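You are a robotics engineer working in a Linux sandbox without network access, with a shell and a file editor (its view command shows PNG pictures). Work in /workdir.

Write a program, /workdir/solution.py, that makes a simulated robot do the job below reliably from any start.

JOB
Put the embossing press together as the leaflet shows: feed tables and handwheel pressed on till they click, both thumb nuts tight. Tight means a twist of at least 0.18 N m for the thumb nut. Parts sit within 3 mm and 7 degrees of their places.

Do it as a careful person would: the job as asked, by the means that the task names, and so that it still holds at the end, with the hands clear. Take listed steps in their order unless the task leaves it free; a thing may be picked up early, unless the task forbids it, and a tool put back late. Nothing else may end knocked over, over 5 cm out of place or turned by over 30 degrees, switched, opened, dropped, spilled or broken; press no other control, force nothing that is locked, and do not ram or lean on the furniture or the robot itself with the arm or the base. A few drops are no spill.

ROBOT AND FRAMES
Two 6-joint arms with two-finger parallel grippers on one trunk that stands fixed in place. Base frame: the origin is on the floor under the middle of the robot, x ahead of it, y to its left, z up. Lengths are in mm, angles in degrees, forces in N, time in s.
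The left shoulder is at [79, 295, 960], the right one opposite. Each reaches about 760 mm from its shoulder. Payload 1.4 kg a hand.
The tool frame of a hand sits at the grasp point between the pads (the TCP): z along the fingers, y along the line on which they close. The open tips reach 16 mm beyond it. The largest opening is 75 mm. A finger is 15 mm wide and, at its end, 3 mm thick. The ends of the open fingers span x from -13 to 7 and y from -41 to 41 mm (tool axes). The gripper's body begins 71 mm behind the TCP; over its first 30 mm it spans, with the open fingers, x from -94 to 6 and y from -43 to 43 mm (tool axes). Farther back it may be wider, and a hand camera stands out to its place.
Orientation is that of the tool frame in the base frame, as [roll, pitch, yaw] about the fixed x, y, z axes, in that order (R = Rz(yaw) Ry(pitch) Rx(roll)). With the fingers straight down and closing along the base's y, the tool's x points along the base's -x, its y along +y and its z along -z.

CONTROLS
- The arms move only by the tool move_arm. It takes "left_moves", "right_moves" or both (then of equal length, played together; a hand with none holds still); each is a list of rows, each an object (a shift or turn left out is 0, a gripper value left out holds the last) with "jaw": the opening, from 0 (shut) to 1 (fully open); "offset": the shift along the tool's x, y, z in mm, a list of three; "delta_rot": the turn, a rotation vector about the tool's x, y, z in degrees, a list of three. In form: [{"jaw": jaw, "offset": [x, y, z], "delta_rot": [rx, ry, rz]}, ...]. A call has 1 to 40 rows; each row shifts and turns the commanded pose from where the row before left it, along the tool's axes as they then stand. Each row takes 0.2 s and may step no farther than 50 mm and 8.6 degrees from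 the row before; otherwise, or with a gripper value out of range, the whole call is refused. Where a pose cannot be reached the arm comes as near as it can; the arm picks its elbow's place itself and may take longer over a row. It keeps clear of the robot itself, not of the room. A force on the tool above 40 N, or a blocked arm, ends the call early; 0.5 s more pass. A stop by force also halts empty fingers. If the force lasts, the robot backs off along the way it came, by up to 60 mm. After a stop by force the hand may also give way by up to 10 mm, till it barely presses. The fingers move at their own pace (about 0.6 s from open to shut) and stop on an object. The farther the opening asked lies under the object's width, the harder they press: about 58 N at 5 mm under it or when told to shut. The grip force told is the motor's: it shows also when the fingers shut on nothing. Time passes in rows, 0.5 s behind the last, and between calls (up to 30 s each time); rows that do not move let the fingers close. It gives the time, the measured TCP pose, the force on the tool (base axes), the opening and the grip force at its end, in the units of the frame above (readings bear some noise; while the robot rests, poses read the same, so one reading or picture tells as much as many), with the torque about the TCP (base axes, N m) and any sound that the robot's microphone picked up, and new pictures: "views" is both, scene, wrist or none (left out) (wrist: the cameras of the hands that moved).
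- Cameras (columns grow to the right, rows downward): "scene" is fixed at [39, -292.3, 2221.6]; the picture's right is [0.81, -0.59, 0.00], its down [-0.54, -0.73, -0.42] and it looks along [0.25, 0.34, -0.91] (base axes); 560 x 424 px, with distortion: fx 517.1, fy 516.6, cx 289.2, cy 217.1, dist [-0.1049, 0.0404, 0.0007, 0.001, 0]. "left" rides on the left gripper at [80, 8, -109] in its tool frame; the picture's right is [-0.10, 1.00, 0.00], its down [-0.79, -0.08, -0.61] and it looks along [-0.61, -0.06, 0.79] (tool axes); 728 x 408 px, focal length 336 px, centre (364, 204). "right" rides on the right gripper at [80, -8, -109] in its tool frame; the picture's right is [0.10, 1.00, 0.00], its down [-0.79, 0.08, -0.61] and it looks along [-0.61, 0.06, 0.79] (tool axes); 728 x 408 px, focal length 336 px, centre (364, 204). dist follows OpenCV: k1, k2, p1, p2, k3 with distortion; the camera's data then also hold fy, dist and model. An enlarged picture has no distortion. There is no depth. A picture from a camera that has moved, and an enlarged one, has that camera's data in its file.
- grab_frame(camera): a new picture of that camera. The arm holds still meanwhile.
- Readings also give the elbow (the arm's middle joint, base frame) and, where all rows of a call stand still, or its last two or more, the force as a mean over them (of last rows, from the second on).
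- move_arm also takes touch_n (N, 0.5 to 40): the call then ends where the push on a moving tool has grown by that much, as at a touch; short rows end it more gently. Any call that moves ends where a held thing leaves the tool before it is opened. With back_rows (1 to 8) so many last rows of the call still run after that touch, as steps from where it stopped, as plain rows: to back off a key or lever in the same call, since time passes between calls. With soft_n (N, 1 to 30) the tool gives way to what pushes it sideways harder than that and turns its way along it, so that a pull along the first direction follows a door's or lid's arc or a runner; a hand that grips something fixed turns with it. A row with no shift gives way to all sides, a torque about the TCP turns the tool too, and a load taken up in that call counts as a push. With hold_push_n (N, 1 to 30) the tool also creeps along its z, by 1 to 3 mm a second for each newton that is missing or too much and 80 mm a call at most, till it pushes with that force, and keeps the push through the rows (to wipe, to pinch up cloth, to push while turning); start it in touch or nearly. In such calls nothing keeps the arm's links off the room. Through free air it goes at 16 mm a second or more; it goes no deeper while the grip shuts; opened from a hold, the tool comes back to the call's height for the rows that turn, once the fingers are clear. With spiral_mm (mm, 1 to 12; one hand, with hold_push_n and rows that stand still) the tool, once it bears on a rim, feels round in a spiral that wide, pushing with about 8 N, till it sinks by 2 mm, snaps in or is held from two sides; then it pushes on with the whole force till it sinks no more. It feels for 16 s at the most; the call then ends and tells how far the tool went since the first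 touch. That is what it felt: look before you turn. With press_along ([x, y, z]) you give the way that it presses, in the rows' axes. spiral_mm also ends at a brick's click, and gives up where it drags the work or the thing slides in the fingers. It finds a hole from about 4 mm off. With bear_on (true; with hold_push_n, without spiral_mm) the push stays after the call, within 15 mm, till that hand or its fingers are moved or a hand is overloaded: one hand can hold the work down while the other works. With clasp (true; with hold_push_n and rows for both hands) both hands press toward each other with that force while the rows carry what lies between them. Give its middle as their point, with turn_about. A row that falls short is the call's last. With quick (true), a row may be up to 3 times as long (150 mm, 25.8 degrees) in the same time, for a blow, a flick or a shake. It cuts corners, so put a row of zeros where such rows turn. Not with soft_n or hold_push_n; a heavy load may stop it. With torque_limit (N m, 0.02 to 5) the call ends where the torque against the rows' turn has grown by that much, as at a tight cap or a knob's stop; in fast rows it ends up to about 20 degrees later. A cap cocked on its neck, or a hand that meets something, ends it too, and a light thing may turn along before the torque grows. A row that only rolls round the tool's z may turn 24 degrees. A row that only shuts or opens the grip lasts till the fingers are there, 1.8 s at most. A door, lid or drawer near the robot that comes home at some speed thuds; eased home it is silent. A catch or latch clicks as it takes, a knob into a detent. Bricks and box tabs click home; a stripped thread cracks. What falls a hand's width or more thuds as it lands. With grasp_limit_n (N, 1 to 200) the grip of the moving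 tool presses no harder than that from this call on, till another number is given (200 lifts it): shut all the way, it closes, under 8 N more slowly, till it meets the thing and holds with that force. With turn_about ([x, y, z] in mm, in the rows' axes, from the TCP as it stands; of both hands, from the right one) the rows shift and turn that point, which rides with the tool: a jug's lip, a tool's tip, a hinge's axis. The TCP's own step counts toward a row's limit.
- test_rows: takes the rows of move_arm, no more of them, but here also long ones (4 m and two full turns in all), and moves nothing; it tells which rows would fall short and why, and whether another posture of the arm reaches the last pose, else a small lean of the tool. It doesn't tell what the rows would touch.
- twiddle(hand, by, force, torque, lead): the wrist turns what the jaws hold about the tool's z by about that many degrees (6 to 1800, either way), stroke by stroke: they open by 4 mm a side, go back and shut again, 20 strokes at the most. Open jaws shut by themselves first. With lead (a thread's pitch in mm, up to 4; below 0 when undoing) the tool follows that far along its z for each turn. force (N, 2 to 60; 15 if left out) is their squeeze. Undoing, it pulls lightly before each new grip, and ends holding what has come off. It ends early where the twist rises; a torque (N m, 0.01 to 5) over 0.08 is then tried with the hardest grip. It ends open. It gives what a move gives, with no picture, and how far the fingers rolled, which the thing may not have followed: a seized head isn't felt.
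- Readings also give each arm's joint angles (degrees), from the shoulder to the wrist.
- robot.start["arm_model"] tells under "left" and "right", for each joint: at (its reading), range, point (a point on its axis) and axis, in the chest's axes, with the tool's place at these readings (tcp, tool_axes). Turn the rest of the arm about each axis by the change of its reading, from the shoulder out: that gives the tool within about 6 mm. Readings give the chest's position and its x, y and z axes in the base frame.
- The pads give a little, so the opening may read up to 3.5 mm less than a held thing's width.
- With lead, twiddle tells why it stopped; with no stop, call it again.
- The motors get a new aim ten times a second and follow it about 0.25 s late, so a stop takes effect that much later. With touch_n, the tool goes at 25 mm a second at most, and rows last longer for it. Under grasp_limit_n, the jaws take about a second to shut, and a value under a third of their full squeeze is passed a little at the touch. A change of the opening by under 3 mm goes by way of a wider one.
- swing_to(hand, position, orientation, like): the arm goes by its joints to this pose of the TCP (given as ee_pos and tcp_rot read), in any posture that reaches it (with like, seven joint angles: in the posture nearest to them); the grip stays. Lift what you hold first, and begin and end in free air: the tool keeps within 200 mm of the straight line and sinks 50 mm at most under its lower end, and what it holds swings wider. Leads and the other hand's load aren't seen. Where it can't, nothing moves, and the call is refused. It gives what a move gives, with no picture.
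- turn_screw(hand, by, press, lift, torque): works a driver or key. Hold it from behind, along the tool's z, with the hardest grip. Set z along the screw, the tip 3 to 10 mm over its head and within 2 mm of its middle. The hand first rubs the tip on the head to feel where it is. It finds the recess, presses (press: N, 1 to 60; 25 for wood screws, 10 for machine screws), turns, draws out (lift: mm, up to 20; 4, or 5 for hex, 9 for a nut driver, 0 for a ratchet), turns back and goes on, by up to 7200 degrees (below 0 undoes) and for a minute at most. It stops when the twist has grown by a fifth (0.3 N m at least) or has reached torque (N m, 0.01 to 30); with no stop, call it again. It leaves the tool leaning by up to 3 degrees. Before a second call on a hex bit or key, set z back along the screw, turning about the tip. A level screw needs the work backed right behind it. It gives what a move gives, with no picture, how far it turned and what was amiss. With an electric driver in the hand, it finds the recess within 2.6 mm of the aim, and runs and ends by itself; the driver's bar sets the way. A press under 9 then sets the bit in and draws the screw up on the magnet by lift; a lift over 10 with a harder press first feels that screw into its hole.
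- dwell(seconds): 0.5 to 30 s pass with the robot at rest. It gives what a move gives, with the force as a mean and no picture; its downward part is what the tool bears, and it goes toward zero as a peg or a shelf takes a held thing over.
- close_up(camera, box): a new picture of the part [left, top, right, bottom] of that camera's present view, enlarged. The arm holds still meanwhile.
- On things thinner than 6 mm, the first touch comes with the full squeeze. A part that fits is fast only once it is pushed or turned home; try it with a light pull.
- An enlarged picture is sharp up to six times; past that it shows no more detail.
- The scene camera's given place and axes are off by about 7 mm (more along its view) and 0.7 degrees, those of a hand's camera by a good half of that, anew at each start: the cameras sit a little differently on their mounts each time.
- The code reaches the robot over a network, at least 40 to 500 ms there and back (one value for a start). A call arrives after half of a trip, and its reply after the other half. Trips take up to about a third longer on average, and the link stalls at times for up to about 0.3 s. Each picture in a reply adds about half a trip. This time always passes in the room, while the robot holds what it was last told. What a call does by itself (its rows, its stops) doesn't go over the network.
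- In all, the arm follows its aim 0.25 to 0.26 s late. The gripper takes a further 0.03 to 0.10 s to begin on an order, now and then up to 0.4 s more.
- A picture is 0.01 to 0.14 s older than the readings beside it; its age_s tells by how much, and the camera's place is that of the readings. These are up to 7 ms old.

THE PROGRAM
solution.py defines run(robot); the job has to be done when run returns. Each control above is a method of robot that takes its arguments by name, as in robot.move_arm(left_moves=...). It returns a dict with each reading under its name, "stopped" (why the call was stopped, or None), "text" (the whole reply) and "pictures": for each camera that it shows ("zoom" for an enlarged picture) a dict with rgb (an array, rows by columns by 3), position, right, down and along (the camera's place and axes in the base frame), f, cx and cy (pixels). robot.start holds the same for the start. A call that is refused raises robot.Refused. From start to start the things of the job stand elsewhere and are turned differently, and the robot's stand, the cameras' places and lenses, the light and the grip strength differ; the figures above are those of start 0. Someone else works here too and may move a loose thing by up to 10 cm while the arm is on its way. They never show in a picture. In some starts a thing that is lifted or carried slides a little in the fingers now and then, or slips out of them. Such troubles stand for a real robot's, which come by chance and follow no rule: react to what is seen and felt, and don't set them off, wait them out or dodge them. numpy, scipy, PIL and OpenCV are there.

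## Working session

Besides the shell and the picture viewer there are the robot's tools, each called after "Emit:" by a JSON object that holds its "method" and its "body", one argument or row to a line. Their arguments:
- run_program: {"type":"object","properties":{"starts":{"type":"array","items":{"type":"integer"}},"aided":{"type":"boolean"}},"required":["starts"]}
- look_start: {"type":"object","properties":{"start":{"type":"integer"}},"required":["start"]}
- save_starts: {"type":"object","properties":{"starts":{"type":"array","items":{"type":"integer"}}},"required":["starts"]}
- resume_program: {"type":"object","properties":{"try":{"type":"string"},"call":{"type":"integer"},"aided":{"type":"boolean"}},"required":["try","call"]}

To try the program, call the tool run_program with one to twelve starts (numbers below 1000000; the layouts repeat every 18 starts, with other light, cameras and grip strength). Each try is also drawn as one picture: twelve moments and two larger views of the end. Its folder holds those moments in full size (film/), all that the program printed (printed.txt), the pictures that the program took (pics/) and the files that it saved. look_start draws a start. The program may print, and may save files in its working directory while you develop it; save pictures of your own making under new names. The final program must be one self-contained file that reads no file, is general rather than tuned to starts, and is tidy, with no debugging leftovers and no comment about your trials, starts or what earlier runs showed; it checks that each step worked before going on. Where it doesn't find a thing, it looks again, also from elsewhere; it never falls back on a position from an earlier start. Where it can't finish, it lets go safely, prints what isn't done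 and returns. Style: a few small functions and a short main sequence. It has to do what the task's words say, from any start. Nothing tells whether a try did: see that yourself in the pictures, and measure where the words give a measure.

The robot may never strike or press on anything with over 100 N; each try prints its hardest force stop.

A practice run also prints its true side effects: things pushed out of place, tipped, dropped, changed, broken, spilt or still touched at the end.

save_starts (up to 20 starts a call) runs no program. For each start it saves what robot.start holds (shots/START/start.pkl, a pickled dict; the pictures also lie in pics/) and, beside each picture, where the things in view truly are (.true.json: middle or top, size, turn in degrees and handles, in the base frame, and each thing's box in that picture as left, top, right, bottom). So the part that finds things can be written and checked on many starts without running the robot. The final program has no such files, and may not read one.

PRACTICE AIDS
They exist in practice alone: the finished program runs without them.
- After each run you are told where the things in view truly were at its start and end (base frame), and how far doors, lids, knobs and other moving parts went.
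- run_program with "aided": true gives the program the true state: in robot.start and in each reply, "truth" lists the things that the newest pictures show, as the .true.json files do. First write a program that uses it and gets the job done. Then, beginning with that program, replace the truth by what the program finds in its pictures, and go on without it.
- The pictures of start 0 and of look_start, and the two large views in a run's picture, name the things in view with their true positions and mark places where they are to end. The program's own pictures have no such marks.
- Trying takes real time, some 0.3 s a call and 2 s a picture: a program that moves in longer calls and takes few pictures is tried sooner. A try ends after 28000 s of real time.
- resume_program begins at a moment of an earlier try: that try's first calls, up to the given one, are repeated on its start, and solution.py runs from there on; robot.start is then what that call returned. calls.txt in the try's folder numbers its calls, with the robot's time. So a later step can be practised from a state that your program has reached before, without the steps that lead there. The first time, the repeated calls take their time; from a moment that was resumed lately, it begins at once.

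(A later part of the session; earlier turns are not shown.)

View /workdir/dev/a.png

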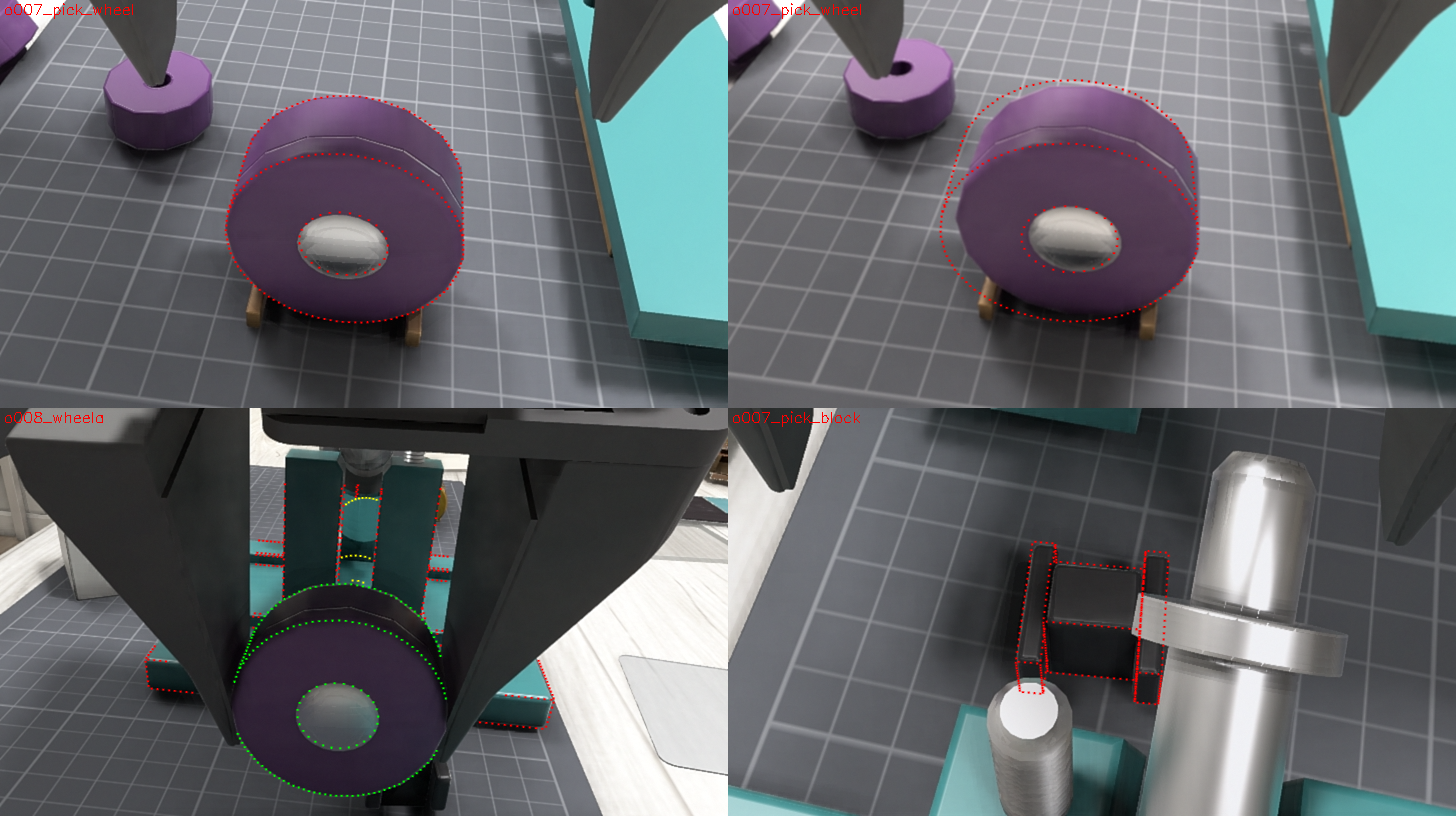

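```bash
cd /workdir && ls -la . src dev && cat src/10_geometry.py src/20_vision.py
```

```text
.:
total 80
drwxr-xr-x  9 agent agent  4096 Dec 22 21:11 .
drwxr-xr-x 22 root  root   4096 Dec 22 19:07 ..
drwxr-xr-x  2 agent agent  4096 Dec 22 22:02 __pycache__
drwxr-xr-x  2 agent agent  4096 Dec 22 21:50 dev
drwxr-xr-x  2 agent agent  4096 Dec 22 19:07 pics
drwxr-xr-x 21 agent agent  4096 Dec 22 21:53 runs
drwxr-xr-x 20 agent agent  4096 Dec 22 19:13 shots
-rw-r--r--  1 agent agent 41856 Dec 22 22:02 solution.py
drwxr-xr-x  2 agent agent  4096 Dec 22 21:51 src
drwxr-xr-x  3 agent agent  4096 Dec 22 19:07 start0

dev:
total 21200
drwxr-xr-x 2 agent agent    4096 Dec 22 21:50 .
drwxr-xr-x 9 agent agent    4096 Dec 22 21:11 ..
-rw-r--r-- 1 agent agent 1548354 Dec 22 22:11 a.png
-rw-r--r-- 1 agent agent 2943226 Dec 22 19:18 all_left0.png
-rw-r--r-- 1 agent agent 2851421 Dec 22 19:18 all_left1.png
-rw-r--r-- 1 agent agent 2715540 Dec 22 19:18 all_right0.png
-rw-r--r-- 1 agent agent 2807996 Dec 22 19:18 all_right1.png
-rw-r--r-- 1 agent agent 3337343 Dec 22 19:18 all_scene0.png
-rw-r--r-- 1 agent agent 3356003 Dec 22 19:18 all_scene1.png
-rw-r--r-- 1 agent agent   19712 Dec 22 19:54 an1.npy
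-rw-r--r-- 1 agent agent    1236 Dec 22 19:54 an1.py
-rw-r--r-- 1 agent agent     902 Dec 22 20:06 an2.py
-rw-r--r-- 1 agent agent 1981317 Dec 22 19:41 b.png
-rw-r--r-- 1 agent agent    3364 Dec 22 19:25 base.py
-rwxr-xr-x 1 agent agent     196 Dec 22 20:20 build.sh
-rw-r--r-- 1 agent agent    3500 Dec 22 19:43 cal.py
-rw-r--r-- 1 agent agent    2724 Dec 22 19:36 cal2.py
-rw-r--r-- 1 agent agent    1721 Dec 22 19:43 cal3.py
-rw-r--r-- 1 agent agent    2789 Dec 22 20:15 cal4.py
-rw-r--r-- 1 agent agent     864 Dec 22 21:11 dbg.py
-rw-r--r-- 1 agent agent    1072 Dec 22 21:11 e1.py
-rw-r--r-- 1 agent agent    6853 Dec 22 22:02 e2.py
-rw-r--r-- 1 agent agent     228 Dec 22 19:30 ex.py
-rw-r--r-- 1 agent agent    2068 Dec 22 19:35 frame.pkl
-rw-r--r-- 1 agent agent   24498 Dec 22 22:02 lib.py
-rw-r--r-- 1 agent agent     845 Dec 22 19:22 m.py
-rw-r--r-- 1 agent agent    1118 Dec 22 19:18 ov.py
-rw-r--r-- 1 agent agent    1190 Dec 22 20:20 t.py
-rw-r--r-- 1 agent agent     840 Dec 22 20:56 truth.py
-rw-r--r-- 1 agent agent    6884 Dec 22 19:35 vis.py
-rwxr-xr-x 1 agent agent     137 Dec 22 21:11 x.sh
-rw-r--r-- 1 agent agent    9641 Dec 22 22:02 x1.py

src:
total 40
drwxr-xr-x 2 agent agent 4096 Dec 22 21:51 .
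drwxr-xr-x 9 agent agent 4096 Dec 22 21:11 ..
-rw-r--r-- 1 agent agent 8621 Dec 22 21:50 10_geometry.py
-rw-r--r-- 1 agent agent 5618 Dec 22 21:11 20_vision.py
-rw-r--r-- 1 agent agent 7705 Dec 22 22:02 40_hand.py
-rw-r--r-- 1 agent agent 2554 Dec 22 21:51 50_plan.py
"""Puts the embossing press together.

Every part is a union of convex solids. The solids serve twice: their edges are
fitted to the hand cameras' pictures, and they keep planned hand poses clear.
Poses are 4x4 matrices in the base frame, in mm; angles are in degrees.
"""
from dataclasses import dataclass
from functools import lru_cache
from itertools import product

import cv2
import numpy as np
from scipy.optimize import least_squares
from scipy.spatial import ConvexHull
from scipy.spatial.transform import Rotation


# ---------------------------------------------------------------- poses and solids

def pose(p=(0, 0, 0), R=np.eye(3)):
    T = np.eye(4)
    T[:3, :3], T[:3, 3] = R, p
    return T


def shift(x=0, y=0, z=0):
    return pose((x, y, z))


def spin(vector):
    """The rotation by a vector in radians, as a pose."""
    return pose(R=cv2.Rodrigues(np.asarray(vector, float))[0])


def turn(axis, degrees):
    return spin(np.eye(3)["xyz".index(axis)] * np.radians(degrees))


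def inv(T):
    return pose(-T[:3, :3].T @ T[:3, 3], T[:3, :3].T)


def apply(T, points):
    return np.asarray(points, float) @ T[:3, :3].T + T[:3, 3]


def gap(A, B):
    """The shift and the turn (radians) that lead from pose B to pose A, in base axes."""
    return np.r_[A[:3, 3] - B[:3, 3], Rotation.from_matrix(A[:3, :3] @ B[:3, :3].T).as_rotvec()]


def nudge(T, step):
    return pose(T[:3, 3] + step[:3], spin(step[3:])[:3, :3] @ T[:3, :3])


def moved(T, by):
    return pose(by) @ T


def unit(v):
    return v / (np.linalg.norm(v, axis=-1, keepdims=True) + 1e-12)


def angle(a, b):
    return np.degrees(np.arccos(np.clip(unit(a) @ unit(b), -1, 1)))


def box(x0, x1, y0, y1, z0, z1):
    return np.array(list(product((x0, x1), (y0, y1), (z0, z1))), float)


def ring(radius, z, x=0, y=0, sides=28):
    a = np.arange(sides) * 2 * np.pi / sides
    return np.c_[x + radius * np.cos(a), y + radius * np.sin(a), np.full(sides, float(z))]


def rod(radius, z0, z1, x=0, y=0, sides=28):
    return np.vstack([ring(radius, z, x, y, sides) for z in (z0, z1)])


def along_x(points):
    return points[:, [2, 0, 1]]


def prism(x0, x1, outline):
    return np.array([(x, y, z) for x in (x0, x1) for y, z in outline], float)


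def paired(solids):
    return solids + [s * [-1, -1, 1] for s in solids]


class Shape:
    """Convex solids and lines drawn on them, with sample points along all their edges."""

    def __init__(self, solids, lines=(), spacing=1.5):
        self.solids, self.planes, edges = solids, [], []
        self.corners = np.vstack([*solids, *(points for points, _ in lines)])
        self.middle, self.half = (self.corners.min(0) + self.corners.max(0)) / 2, np.ptp(self.corners, axis=0) / 2
        self.radius = np.linalg.norm(self.half)
        for corners in solids:
            hull = ConvexHull(corners)
            normals = hull.equations[:, :3]
            self.planes.append(np.unique(hull.equations.round(5) + 0.0, axis=0))
            edges += [(*corners[np.delete(hull.simplices[f], k)], normals[f], normals[g])
                      for (f, k), g in np.ndenumerate(hull.neighbors)
                      if g > f and normals[f] @ normals[g] < 0.9999]
        edges += [(points[i - 1], points[i], normal, normal) for points, normal in lines
                  for i in range(len(points) == 2, len(points))]
        samples = [(a + (b - a) * (k + 0.5) / n, unit(b - a), left, right) for a, b, left, right in edges
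                   for n in [max(1, round(np.linalg.norm(b - a) / spacing))] for k in range(n)]
        P, D, A, B = np.array(samples, float).transpose(1, 0, 2)
        cos = (A * B).sum(1, keepdims=True)
        over_a = self.depth(P + 0.05 * A - 0.15 * unit(B - cos * A)) > 0
        over_b = self.depth(P + 0.05 * B - 0.15 * unit(A - cos * B)) > 0
        beyond = self.depth(P + 0.1 * (A + B)) > 0
        real = ~(over_a | over_b | beyond) | ((over_a != over_b) & beyond)
        self.points, self.runs, self.faces = P[real], D[real], (A[real], B[real])
        self.round = ((cos > 0.86) & (cos < 0.9999))[real, 0]

    def depth(self, points):
        """How deep the points lie inside; below zero outside."""
        inside = [-(points @ q[:, :3].T + q[:, 3]).max(-1) for q in self.planes]
        return np.max(inside + [np.full(points.shape[:-1], -1e3)], axis=0)

    def hides(self, eye, points, grown=-0.12):
        hidden = np.zeros(len(points), bool)
        for q in self.planes:
            rate = (points - eye) @ q[:, :3].T + 1e-12
            t = (grown - q[:, :3] @ eye - q[:, 3]) / rate
            hidden |= np.where(rate < 0, t, 0).max(1) < np.where(rate > 0, t, 1).min(1).clip(max=1)
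        return hidden

    def edges_from(self, eye, outline_only=False):
        """The indices of the edge samples that show from a point."""
        a, b = (((eye - self.points) * normal).sum(1) > 0 for normal in self.faces)
        facing = np.flatnonzero(np.where(self.round | outline_only, a != b, a | b))
        return facing[~self.hides(eye, self.points[facing])]


def clearance(shape, T, obstacles, enough=12):
    """The smallest distance from a shape to any of the (shape, pose) obstacles, up to `enough`."""
    for other, U in obstacles:
        if np.linalg.norm(apply(T, shape.middle) - apply(U, other.middle)) < shape.radius + other.radius + enough:
            for a, b, relative in ((shape, other, inv(U) @ T), (other, shape, inv(T) @ U)):
                points = apply(relative, a.points)
                points = points[(np.abs(points - b.middle) < b.half + max(enough, 0)).all(1)]
                enough = min(enough, -b.depth(points).max(initial=-enough))
    return enough


# ---------------------------------------------------------------- the kit and the gripper
# The frame's origin is under the middle of its base; x runs along the rollers, z up.

def frame_shape():
    half = [box(44.1, 56, -21.5, 21.5, 12, 25.2),
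            np.vstack([rod(3, 77.2, 94, 50, 13.5, 16), ring(1.6, 96, 50, 13.5, 16)])]
    for s in (1, -1):
        half += [prism(44.1, 56, [(s * 5.5, 25.2), (s * 21.5, 25.2), (s * 21.5, 77.2), (s * 7.5, 77.2), (s * 5.5, 75.2)]),
                 prism(44.1, 56, [(s * 21.5, 12), (s * 30, 12), (s * 21.5, 34)]),
                 box(s * 29.7, s * 32.5, 13.6, 60.6, 12, 16.5),
                 box(-29.7, 29.7, 37.1 + s * 20.7, 37.1 + s * 23.5, 12, 16.5)]
    return Shape([box(-62, 62, -66, 66, 0.7, 12)] + paired(half), spacing=2)


ROLLER = [along_x(rod(13.95, -36.1, 36.1)), along_x(rod(8, -43, 43))]
SHAPES = {
    "frame": frame_shape(),
    "table": Shape([box(-29, 29, -20, 20, -15.2, 15.2)]),
    "steel": Shape(ROLLER + [along_x(rod(5, -62, 63)), along_x(rod(7.9, 63, 66)),
                             along_x(np.vstack([rod(4, 66, 76.4), ring(2.8, 77.9)]))]),
    "brass": Shape(ROLLER + [along_x(rod(5, -62, 62))]),
    "block": Shape([box(-7.1, 7.1, -4.95, 4.95, -9.5, 9.5)] + paired([box(7.1, 10.7, -10, 10, -5.85, 5.85)]), spacing=1),
    "bridge": Shape([box(-64, 64, -21.9, 21.9, 0, 7.9)] + paired([box(45.5, 54.5, -4.3, 4.3, -11.6, 0)]),
                    [(ring(3.5, 7.9, 50 * s, 13.5 * s, 16), (0, 0, 1)) for s in (1, -1)]),
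    "nut": Shape([rod(13.8, -6, 6), rod(7, -10, -6)],
                 [(ring(3.35, 6, sides=16), (0, 0, 1)), (ring(3.35, -10, sides=16), (0, 0, -1))], spacing=1),
    "wheel": Shape([along_x(rod(24, -8.8, 8.8))],
                   [(along_x(ring(4.3, -8.8)), (-1, 0, 0)), (along_x(ring(9, 8.8)), (1, 0, 0))]),
    "board": Shape([box(-110, 110, -285, 285, -6, 0)], spacing=5),
    "bench": Shape([box(-900, 900, -900, 900, -200, -6)], spacing=900),
    "rest": Shape([box(-18, 18, -32, 32, 0, 14)], spacing=4),
}

FINGER_LINES = [[(7, 1.95, 13), (7.4, 5.15, -6)], [(7.4, 5.9, -12), (7.4, 16, -36)],
                [(-15.7, 0.6, 9), (-37.6, 0.6, -25)], [(6, 0.6, 15), (6, 2.6, 15)]]
FINGER_SECTIONS = [(15, -4, 2.5), (-9, -26, 5.7), (-35, -62, 15.5), (-46, -94, 20.5), (-60, -94, 21)]  # z, back, thickness


def on_both_fingers(points, opening):
    return [(np.array(points, float) + [0, opening / 2, 0]) * [1, s, 1] for s in (1, -1)]


@lru_cache(None)
def gripper_shape(opening, whole=False):
    """The fingers and their body; the whole hand also has the camera and the wrist."""
    sections = [list(product((7.3, back), (0, thick), (z,))) for z, back, thick in FINGER_SECTIONS]
    fingers = [s for a, b in zip(sections, sections[1:]) for s in on_both_fingers(a + b, opening)]
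    rest = [box(0, 104, -24, 24, -135, -100), box(-82, -6, -38, 38, -240, -100)] if whole else []
    return Shape(fingers + [box(-94, 0, -43, 43, -100, -54)] + rest, spacing=4)


# ---------------------------------------------------------------- fitting shapes to pictures

class View:
    """A hand camera's picture. `eye` is the camera's pose; `screens` are (shape, pose) that hide things."""

    def __init__(self, picture, eye, screens=()):
        self.rgb, self.f, self.eye, self.screens = picture["rgb"], picture["f"], eye, list(screens)
        self.centre = np.array([picture["cx"], picture["cy"]]) - 0.5
        self.size = np.array(self.rgb.shape[1::-1])
        self.image = np.log(cv2.GaussianBlur(self.rgb.astype(np.float32), (0, 0), 0.7) + 25)
        self.cache = {}

    def pixels(self, points):
        local = apply(inv(self.eye), points)
        return self.f * local[..., :2] / np.maximum(local[..., 2:], 1) + self.centre

    def ray(self, pixel):
        return unit(self.eye[:3, :3] @ np.r_[(pixel - self.centre) / self.f, 1])

    def shows(self, points, screens=()):
        u = self.pixels(points)
        free = (u > 3).all(1) & (u < self.size - 4).all(1)
        for shape, T in [*self.screens, *screens]:
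            if free.any():
                free[free] = ~shape.hides(apply(inv(T), self.eye[:3, 3]), apply(inv(T), points[free]), 0.5)
        return free

    def edges(self, shape, T, screens=(), outline_only=False):
        """The visible edge samples: their indices, pixels and normals in the picture."""
        k = shape.edges_from(apply(inv(T), self.eye[:3, 3]), outline_only)
        k = k[self.shows(apply(T, shape.points[k]), screens)]
        u = self.pixels(apply(T, shape.points[k]))
        run = unit(self.pixels(apply(T, shape.points[k] + 0.1 * shape.runs[k])) - u)
        return k, u, run[:, ::-1] * [-1, 1]

    def steps(self, u, normals, reach):
        """Where the colour steps along each normal, and by how much."""
        r = np.arange(-reach - 2, reach + 3)
        profile = 0
        for aside in (-1.5, 0, 1.5):
            grid = ((u + aside * normals[:, ::-1] * [1, -1])[:, None] + r[:, None] * normals[:, None]).astype(np.float32)
            profile = profile + cv2.remap(self.image, grid, None, cv2.INTER_LINEAR, borderMode=cv2.BORDER_REPLICATE) / 3
        slope = np.linalg.norm(profile[:, 2:] - profile[:, :-2], axis=2)
        a, b, c = slope[:, :-2], slope[:, 1:-1], slope[:, 2:]
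        peak = (b > a) & (b >= c)
        return r[2:-2] + peak * 0.5 * (a - c) / np.minimum(a - 2 * b + c, -1e-9), peak * b


@dataclass
class Fit:
    T: np.ndarray
    score: float = 0.0
    weight: np.ndarray = None


def fit(view, shape, T, doubt=(20, 20, 20, 10, 10, 10), axes=np.eye(3), screens=(), ranges=(6, 3.5, 2, 1.2),
        contrast=0.12, outline_only=False, expected=None):
    """Pull a shape's edges onto the picture's. `doubt` is the spread of the expected pose along and about `axes`."""
    expected = T if expected is None else expected
    both = np.kron(np.eye(2), axes)
    prior = both @ np.diag(12 / np.r_[doubt[:3], np.radians(doubt[3:])] ** 2) @ both.T
    R, eye = view.eye[:3, :3], view.eye[:3, 3]
    for spread in ranges:
        k, start, normals = view.edges(shape, T, screens, outline_only)
        if len(k) < 12:
            return Fit(T)
        at, strength = view.steps(start, normals, int(2.5 * spread) + 1)
        strength = strength ** 2 / (strength ** 2 + contrast ** 2)
        for _ in range(5):
            points = apply(T, shape.points[k])
            off = at - ((view.pixels(points) - start) * normals).sum(1)[:, None]
            pull = strength * np.exp(-0.5 * (off / spread) ** 2)
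            best = np.arange(len(k)), pull.argmax(1)
            local = (points - eye) @ R
            rate = (np.c_[normals, -(normals * local[:, :2]).sum(1) / local[:, 2]] * view.f / local[:, 2:]) @ R.T
            J = np.c_[rate, np.cross(points - T[:3, 3], rate)]
            weighted = J.T * pull[best] / spread ** 2
            T = nudge(T, np.linalg.solve(weighted @ J + prior, weighted @ off[best] + prior @ gap(expected, T)))
    return Fit(T, pull[best].mean(), weighted @ J)


def edge_maps(view, bins=8):
    """For each direction of a normal, how much of an edge lies near each pixel."""
    if "edges" not in view.cache:
        gx, gy = (cv2.Sobel(view.image, -1, k, 1 - k) / 4 for k in (1, 0))
        maps = []
        for a in np.arange(bins) * np.pi / bins:
            across, along = (np.linalg.norm(gx * np.cos(b) + gy * np.sin(b), axis=2) for b in (a, a + np.pi / 2))
            m = np.maximum(across - 1.5 * along, 0).astype(np.float32) ** 2
            maps.append(cv2.GaussianBlur(cv2.dilate(m / (m + 0.15 ** 2), np.ones((3, 3))), (0, 0), 1.5))
        view.cache["edges"] = np.pad(maps, ((0, 0), (PAD, PAD), (PAD, PAD)))
    return view.cache["edges"]


PAD = 160


def slide(view, shape, T, reach, screens=()):
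    """Shift a shape across the picture, by up to `reach` pixels, to where its edges match best."""
    maps, reach = edge_maps(view), min(int(reach), PAD)
    _, u, normals = view.edges(shape, T, screens)
    every = len(u) // 250 + 1
    bins = np.round(np.arctan2(normals[:, 1], normals[:, 0]) / np.pi * len(maps)).astype(int) % len(maps)
    votes = np.zeros((2 * reach + 1,) * 2, np.float32)
    for (x, y), b in zip(u[::every].round().astype(int) + PAD, bins[::every]):
        votes += maps[b, y - reach:y + reach + 1, x - reach:x + reach + 1]
    y, x = np.unravel_index(votes.argmax(), votes.shape)
    eye, centre = view.eye[:3, 3], apply(T, shape.middle)
    swing = spin(np.cross(unit(centre - eye), view.ray(view.pixels(centre) + [x - reach, y - reach])))
    return Fit(pose(eye) @ swing @ pose(-eye) @ T, votes.max() / max(len(u[::every]), 12))
```

```bash
cd /workdir && cat src/40_hand.py src/50_plan.py
```

```text
# ---------------------------------------------------------------- the arms

UP = np.array([0, 0, 1.0])
DOWN = turn("y", 180)
LIMITS = np.array([(-140, 140), (-88, 118), (16, 175), (-88, 88), (-88, 88), (-118, 118)])
FRICTION = np.array([0.27, 0.85, 0.4, 0.45, 0.45, 0.42])   # degrees by which a moving joint trails its aim
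STIFFNESS = np.array([80, 80, 80, 10, 10, 10]) * 1000      # N mm a radian


def tool_pose(q, shoulder):
    """Forward kinematics. Joints: swivel, shoulder, elbow, wrist pitch, wrist tilt, roll."""
    return (pose(shoulder) @ turn("z", q[0]) @ shift(20) @ turn("y", q[1]) @ shift(z=264) @ turn("y", q[2])
            @ shift(-60, 0, 245) @ turn("y", q[3]) @ shift(z=74) @ turn("x", q[4]) @ turn("z", q[5]) @ shift(44, 0, 166.7))


def joints(T, shoulder):
    """Inverse kinematics for one pose or an array of them."""
    x, z = T[..., :3, 0], T[..., :3, 2]
    wrist = T[..., :3, 3] - 44 * x - 166.7 * z - shoulder
    swivel = np.arctan2(wrist[..., 1], wrist[..., 0])
    c, s = np.cos(swivel), np.sin(swivel)
    tilt = np.arcsin(np.clip(z[..., 0] * s - z[..., 1] * c, -1, 1))
    pitch = np.arctan2(z[..., 0] * c + z[..., 1] * s, z[..., 2]) % (2 * np.pi)
    out = np.hypot(wrist[..., 0], wrist[..., 1]) - 20 - 74 * np.sin(pitch)
    up = wrist[..., 2] - 74 * np.cos(pitch)
    forearm = np.hypot(60, 245)
    bend = np.arccos(np.clip((out ** 2 + up ** 2 - 264 ** 2 - forearm ** 2) / (2 * 264 * forearm), -1, 1))
    lift = np.arctan2(out, up) - np.arctan2(forearm * np.sin(bend), 264 + forearm * np.cos(bend))
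    elbow = bend + np.arctan2(60, 245)
    ahead = np.stack([c * np.cos(pitch), s * np.cos(pitch), -np.sin(pitch)], -1)
    roll = np.arctan2((np.cross(ahead, x) * z).sum(-1), (ahead * x).sum(-1))
    return np.degrees(np.stack([swivel, lift, elbow, pitch - lift - elbow, tilt, roll], -1))


def between(A, B, step, swing):
    """Poses on the straight way from A to B, at most `step` mm and `swing` degrees apart."""
    way = gap(B, A)
    count = int(max(np.linalg.norm(way[:3]) / step, np.degrees(np.linalg.norm(way[3:])) / swing) - 1e-6) + 1
    return [nudge(A, way * (k + 1) / count) for k in range(count)]


class Hand:
    """One arm. `read` and `aim` are the poses that its motors report and were told; `pose` is where it truly is."""

    def __init__(self, robot, side):
        self.robot, self.side = robot, side
        self.shoulder = np.array([60, 300 if side == "left" else -300, 960.0])
        self.bias, self.trim, self.held, self.load = np.zeros(6), np.zeros(6), None, 0
        self.note(robot.start)
        self.aim = self.read
        self.mount_camera(robot.start["pictures"][side])

    def note(self, reply):
        position, rotation, force, self.width = (reply[f"{self.side}_{key}"] for key in ("ee_pos", "tcp_rot", "force", "grip_width"))
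        self.read = pose(position, Rotation.from_euler("xyz", rotation, degrees=True).as_matrix())
        self.force = np.array(force)
        return reply

    def mount_camera(self, picture):
        """Find how the camera sits from where it sees the fingers."""
        axes = Rotation.from_matrix(np.c_[picture["right"], picture["down"], picture["along"]]).as_matrix()
        nominal = inv(self.read) @ pose(picture["position"], axes)
        lines = [(line, (1, 0, 0)) for points in FINGER_LINES for line in on_both_fingers(points, self.width)]
        view, fingers = View(picture, nominal), Shape([], lines, spacing=0.7)
        fits = [fit(view, fingers, shift(x, y), (4, 4, 4, 0.03, 0.03, 0.03), ranges=(8, 5, 3, 2, 1.2))
                for x, y in product((-4, 0, 4), repeat=2)]
        self.mount = inv(max(fits, key=lambda f: f.score).T) @ nominal
        self.wide = {key: picture[key] for key in ("f", "cx", "cy")}

    @property
    def q(self):
        return joints(self.read, self.shoulder)

    @property
    def pose(self):
        return tool_pose(self.q + self.bias, self.shoulder)

    def solve(self, T):
        """The joint readings at which the tool truly has a pose."""
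        return joints(T, self.shoulder) - self.bias

    def margin(self, T):
        """How many degrees the joints have to spare at a pose; below zero it is out of reach."""
        q = self.solve(T)
        return np.minimum(q - LIMITS[:, 0], LIMITS[:, 1] - q).min(-1)

    def reading_for(self, T):
        return tool_pose(self.solve(T), self.shoulder)

    def follow(self, aims, step=45, swing=8, opening=None, rest=0, **options):
        """Command the tool through these aims, and tell why it stopped early, if it did."""
        aims = [T for A, B in zip([self.aim, *aims], aims) for T in between(A, B, step, swing)]
        aims += [aims[-1] if aims else self.aim] * rest
        for first in range(0, len(aims), 40):
            chunk, rows = aims[first:first + 40], []
            for A, B in zip([self.aim, *chunk], chunk):
                row = gap(inv(A) @ B, np.eye(4))
                rows.append({"offset": row[:3].round(3).tolist(), "delta_rot": np.degrees(row[3:]).round(4).tolist()})
            if opening is not None:
                rows[0]["jaw"] = float(np.clip(opening / 75, 0, 1))
            stopped = self.note(self.robot.move_arm(**{f"{self.side}_moves": rows}, **options))["stopped"]
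            self.aim = self.read if stopped else chunk[-1]
            if stopped:
                return stopped

    def give(self, q, force, torque=(0, 0, 0)):
        """How far the soft joints must be led for the tool to push with a force (N) and a torque (N mm)."""
        T = tool_pose(q, self.shoulder)
        rates = np.array([gap(tool_pose(q + 0.01 * e, self.shoulder), T) for e in np.eye(6)]) / np.radians(0.01)
        return np.degrees(rates @ np.r_[force, torque] / STIFFNESS)

    def glide(self, goals, step=3, swing=3, push=(0, 0, 0), twist=(0, 0, 0), **options):
        """Move slowly through true poses, each joint led by its friction and its load."""
        path = self.solve(np.array([T for A, B in zip([self.pose, *goals], goals) for T in between(A, B, step, swing)]))
        sag = self.trim + self.give(path[-1], UP * self.load)
        effort = self.give(path[-1], push, twist)
        lead = joints(self.aim, self.shoulder) - self.q - sag
        before, lead = lead - lead.clip(-FRICTION, FRICTION), lead.clip(-FRICTION, FRICTION)
        aims = []
        for k, change in enumerate(np.diff([self.q, *path], axis=0)):
            lead = (lead + 4 * change).clip(-FRICTION, FRICTION)
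            aims.append(tool_pose(path[k] + sag + lead + before + (effort - before) * min(1, (k + 1) / 2), self.shoulder))
        return self.follow(aims, **options)

    def screens(self):
        held = [(SHAPES[self.held.kind], self.pose @ self.held.grip)] if self.held else []
        return [(gripper_shape(round(self.width)), self.pose)] + held

    def look(self, points=None, border=25):
        """A picture, enlarged around these points if any are given."""
        if points is None:
            picture = self.robot.grab_frame(camera=self.side)["pictures"][self.side]
        else:
            half = np.array([self.wide["cx"], self.wide["cy"]])
            local = apply(inv(self.pose @ self.mount), points)
            u = np.clip(self.wide["f"] * local[:, :2] / np.maximum(local[:, 2:], 1), -half, half)
            reach = half * np.clip(((np.ptp(u, axis=0) / 2 + border) / half).max(), 0.2, 0.98)
            centre = half + np.clip((u.min(0) + u.max(0)) / 2, reach - half, half - reach)
            area = np.r_[centre - reach, centre + reach].round().astype(int).tolist()
            picture = self.robot.close_up(camera=self.side, box=area)["pictures"]["zoom"]
        return View(picture, self.pose @ self.mount, self.screens()[:1])


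# ---------------------------------------------------------------- choosing grasps

@dataclass
class Kind:
    """How a kind of part is held and put in. Heights count from its seat, along the way in."""
    widths: dict        # by the yaw of the fingers' closing line, 0 for the part's y
    level: float        # of the grasp, over the part's origin
    shifts: tuple       # of the grasp, across the closing line
    stances: list       # turns that leave the part looking the same
    entry: float        # where it first meets the press
    release: float = 0  # where the fingers let go


HALF_TURNS = [np.eye(4), turn("z", 180)]
ROLLS = [turn("x", a) for a in (0, 12, -12, 24, -24)]
KINDS = {
    "table": Kind({0: 40, 90: 58}, 2, (0, 9, -9), HALF_TURNS, 4.5),
    "steel": Kind({0: 28}, 1.5, (0, -10, 10, 20), ROLLS, 55, 20),
    "block": Kind({90: 21.4}, 2, (0,), HALF_TURNS, 42, 6),
    "brass": Kind({0: 28}, 0, (0, -10, 10, 20), [a @ b for a in HALF_TURNS for b in ROLLS], 26),
    "bridge": Kind({0: 43.8}, 5, (0,), HALF_TURNS, 19),
    "nut": Kind({0: 27.3}, 1, (0,), [turn("z", a * 360 / 14) for a in range(14)], 11),
    "wheel": Kind({0: 47.3}, 0, (0,), ROLLS, 12),
}
PAD_CENTRE = 9


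@dataclass
class Grasp:
    T: np.ndarray       # the tool in the part's axes
    width: float
    cost: float


@lru_cache(None)
def grasps(name):
    kind = KINDS[name]
    return [Grasp(turn("z", yaw + side) @ shift(-forward, 0, kind.level) @ turn("y", tilt) @ DOWN @ shift(z=-PAD_CENTRE),
                  width, (tilt / 20) ** 2 + abs(forward) / 15)
            for (yaw, width), side, forward, tilt in product(kind.widths.items(), (0, 180), kind.shifts, range(-40, 41, 10))]


@dataclass(eq=False)
class Part:
    kind: str
    T: np.ndarray = None
    grip: np.ndarray = None     # its pose in the tool's axes while a hand holds it
    seat: np.ndarray = None     # its pose in the frame's axes once it is in

    @property
    def shape(self):
        return SHAPES[self.kind]


def strain(hand, poses):
    """What it costs an arm to take all these poses; infinite if it can't."""
    margin = hand.margin(np.array(poses)).min()
    return np.inf if margin < 3 else (max(0, 16 - margin) / 8) ** 2


def crowding(poses, opening, obstacles):
    """What it costs a hand to pass these poses among the obstacles; infinite if it can't."""
    room = 12
    for T in poses:
        room = clearance(gripper_shape(round(opening), True), T, obstacles, room)
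        if room < 1.5:
            return np.inf
    return (max(0, 7 - room) / 2.5) ** 2
```

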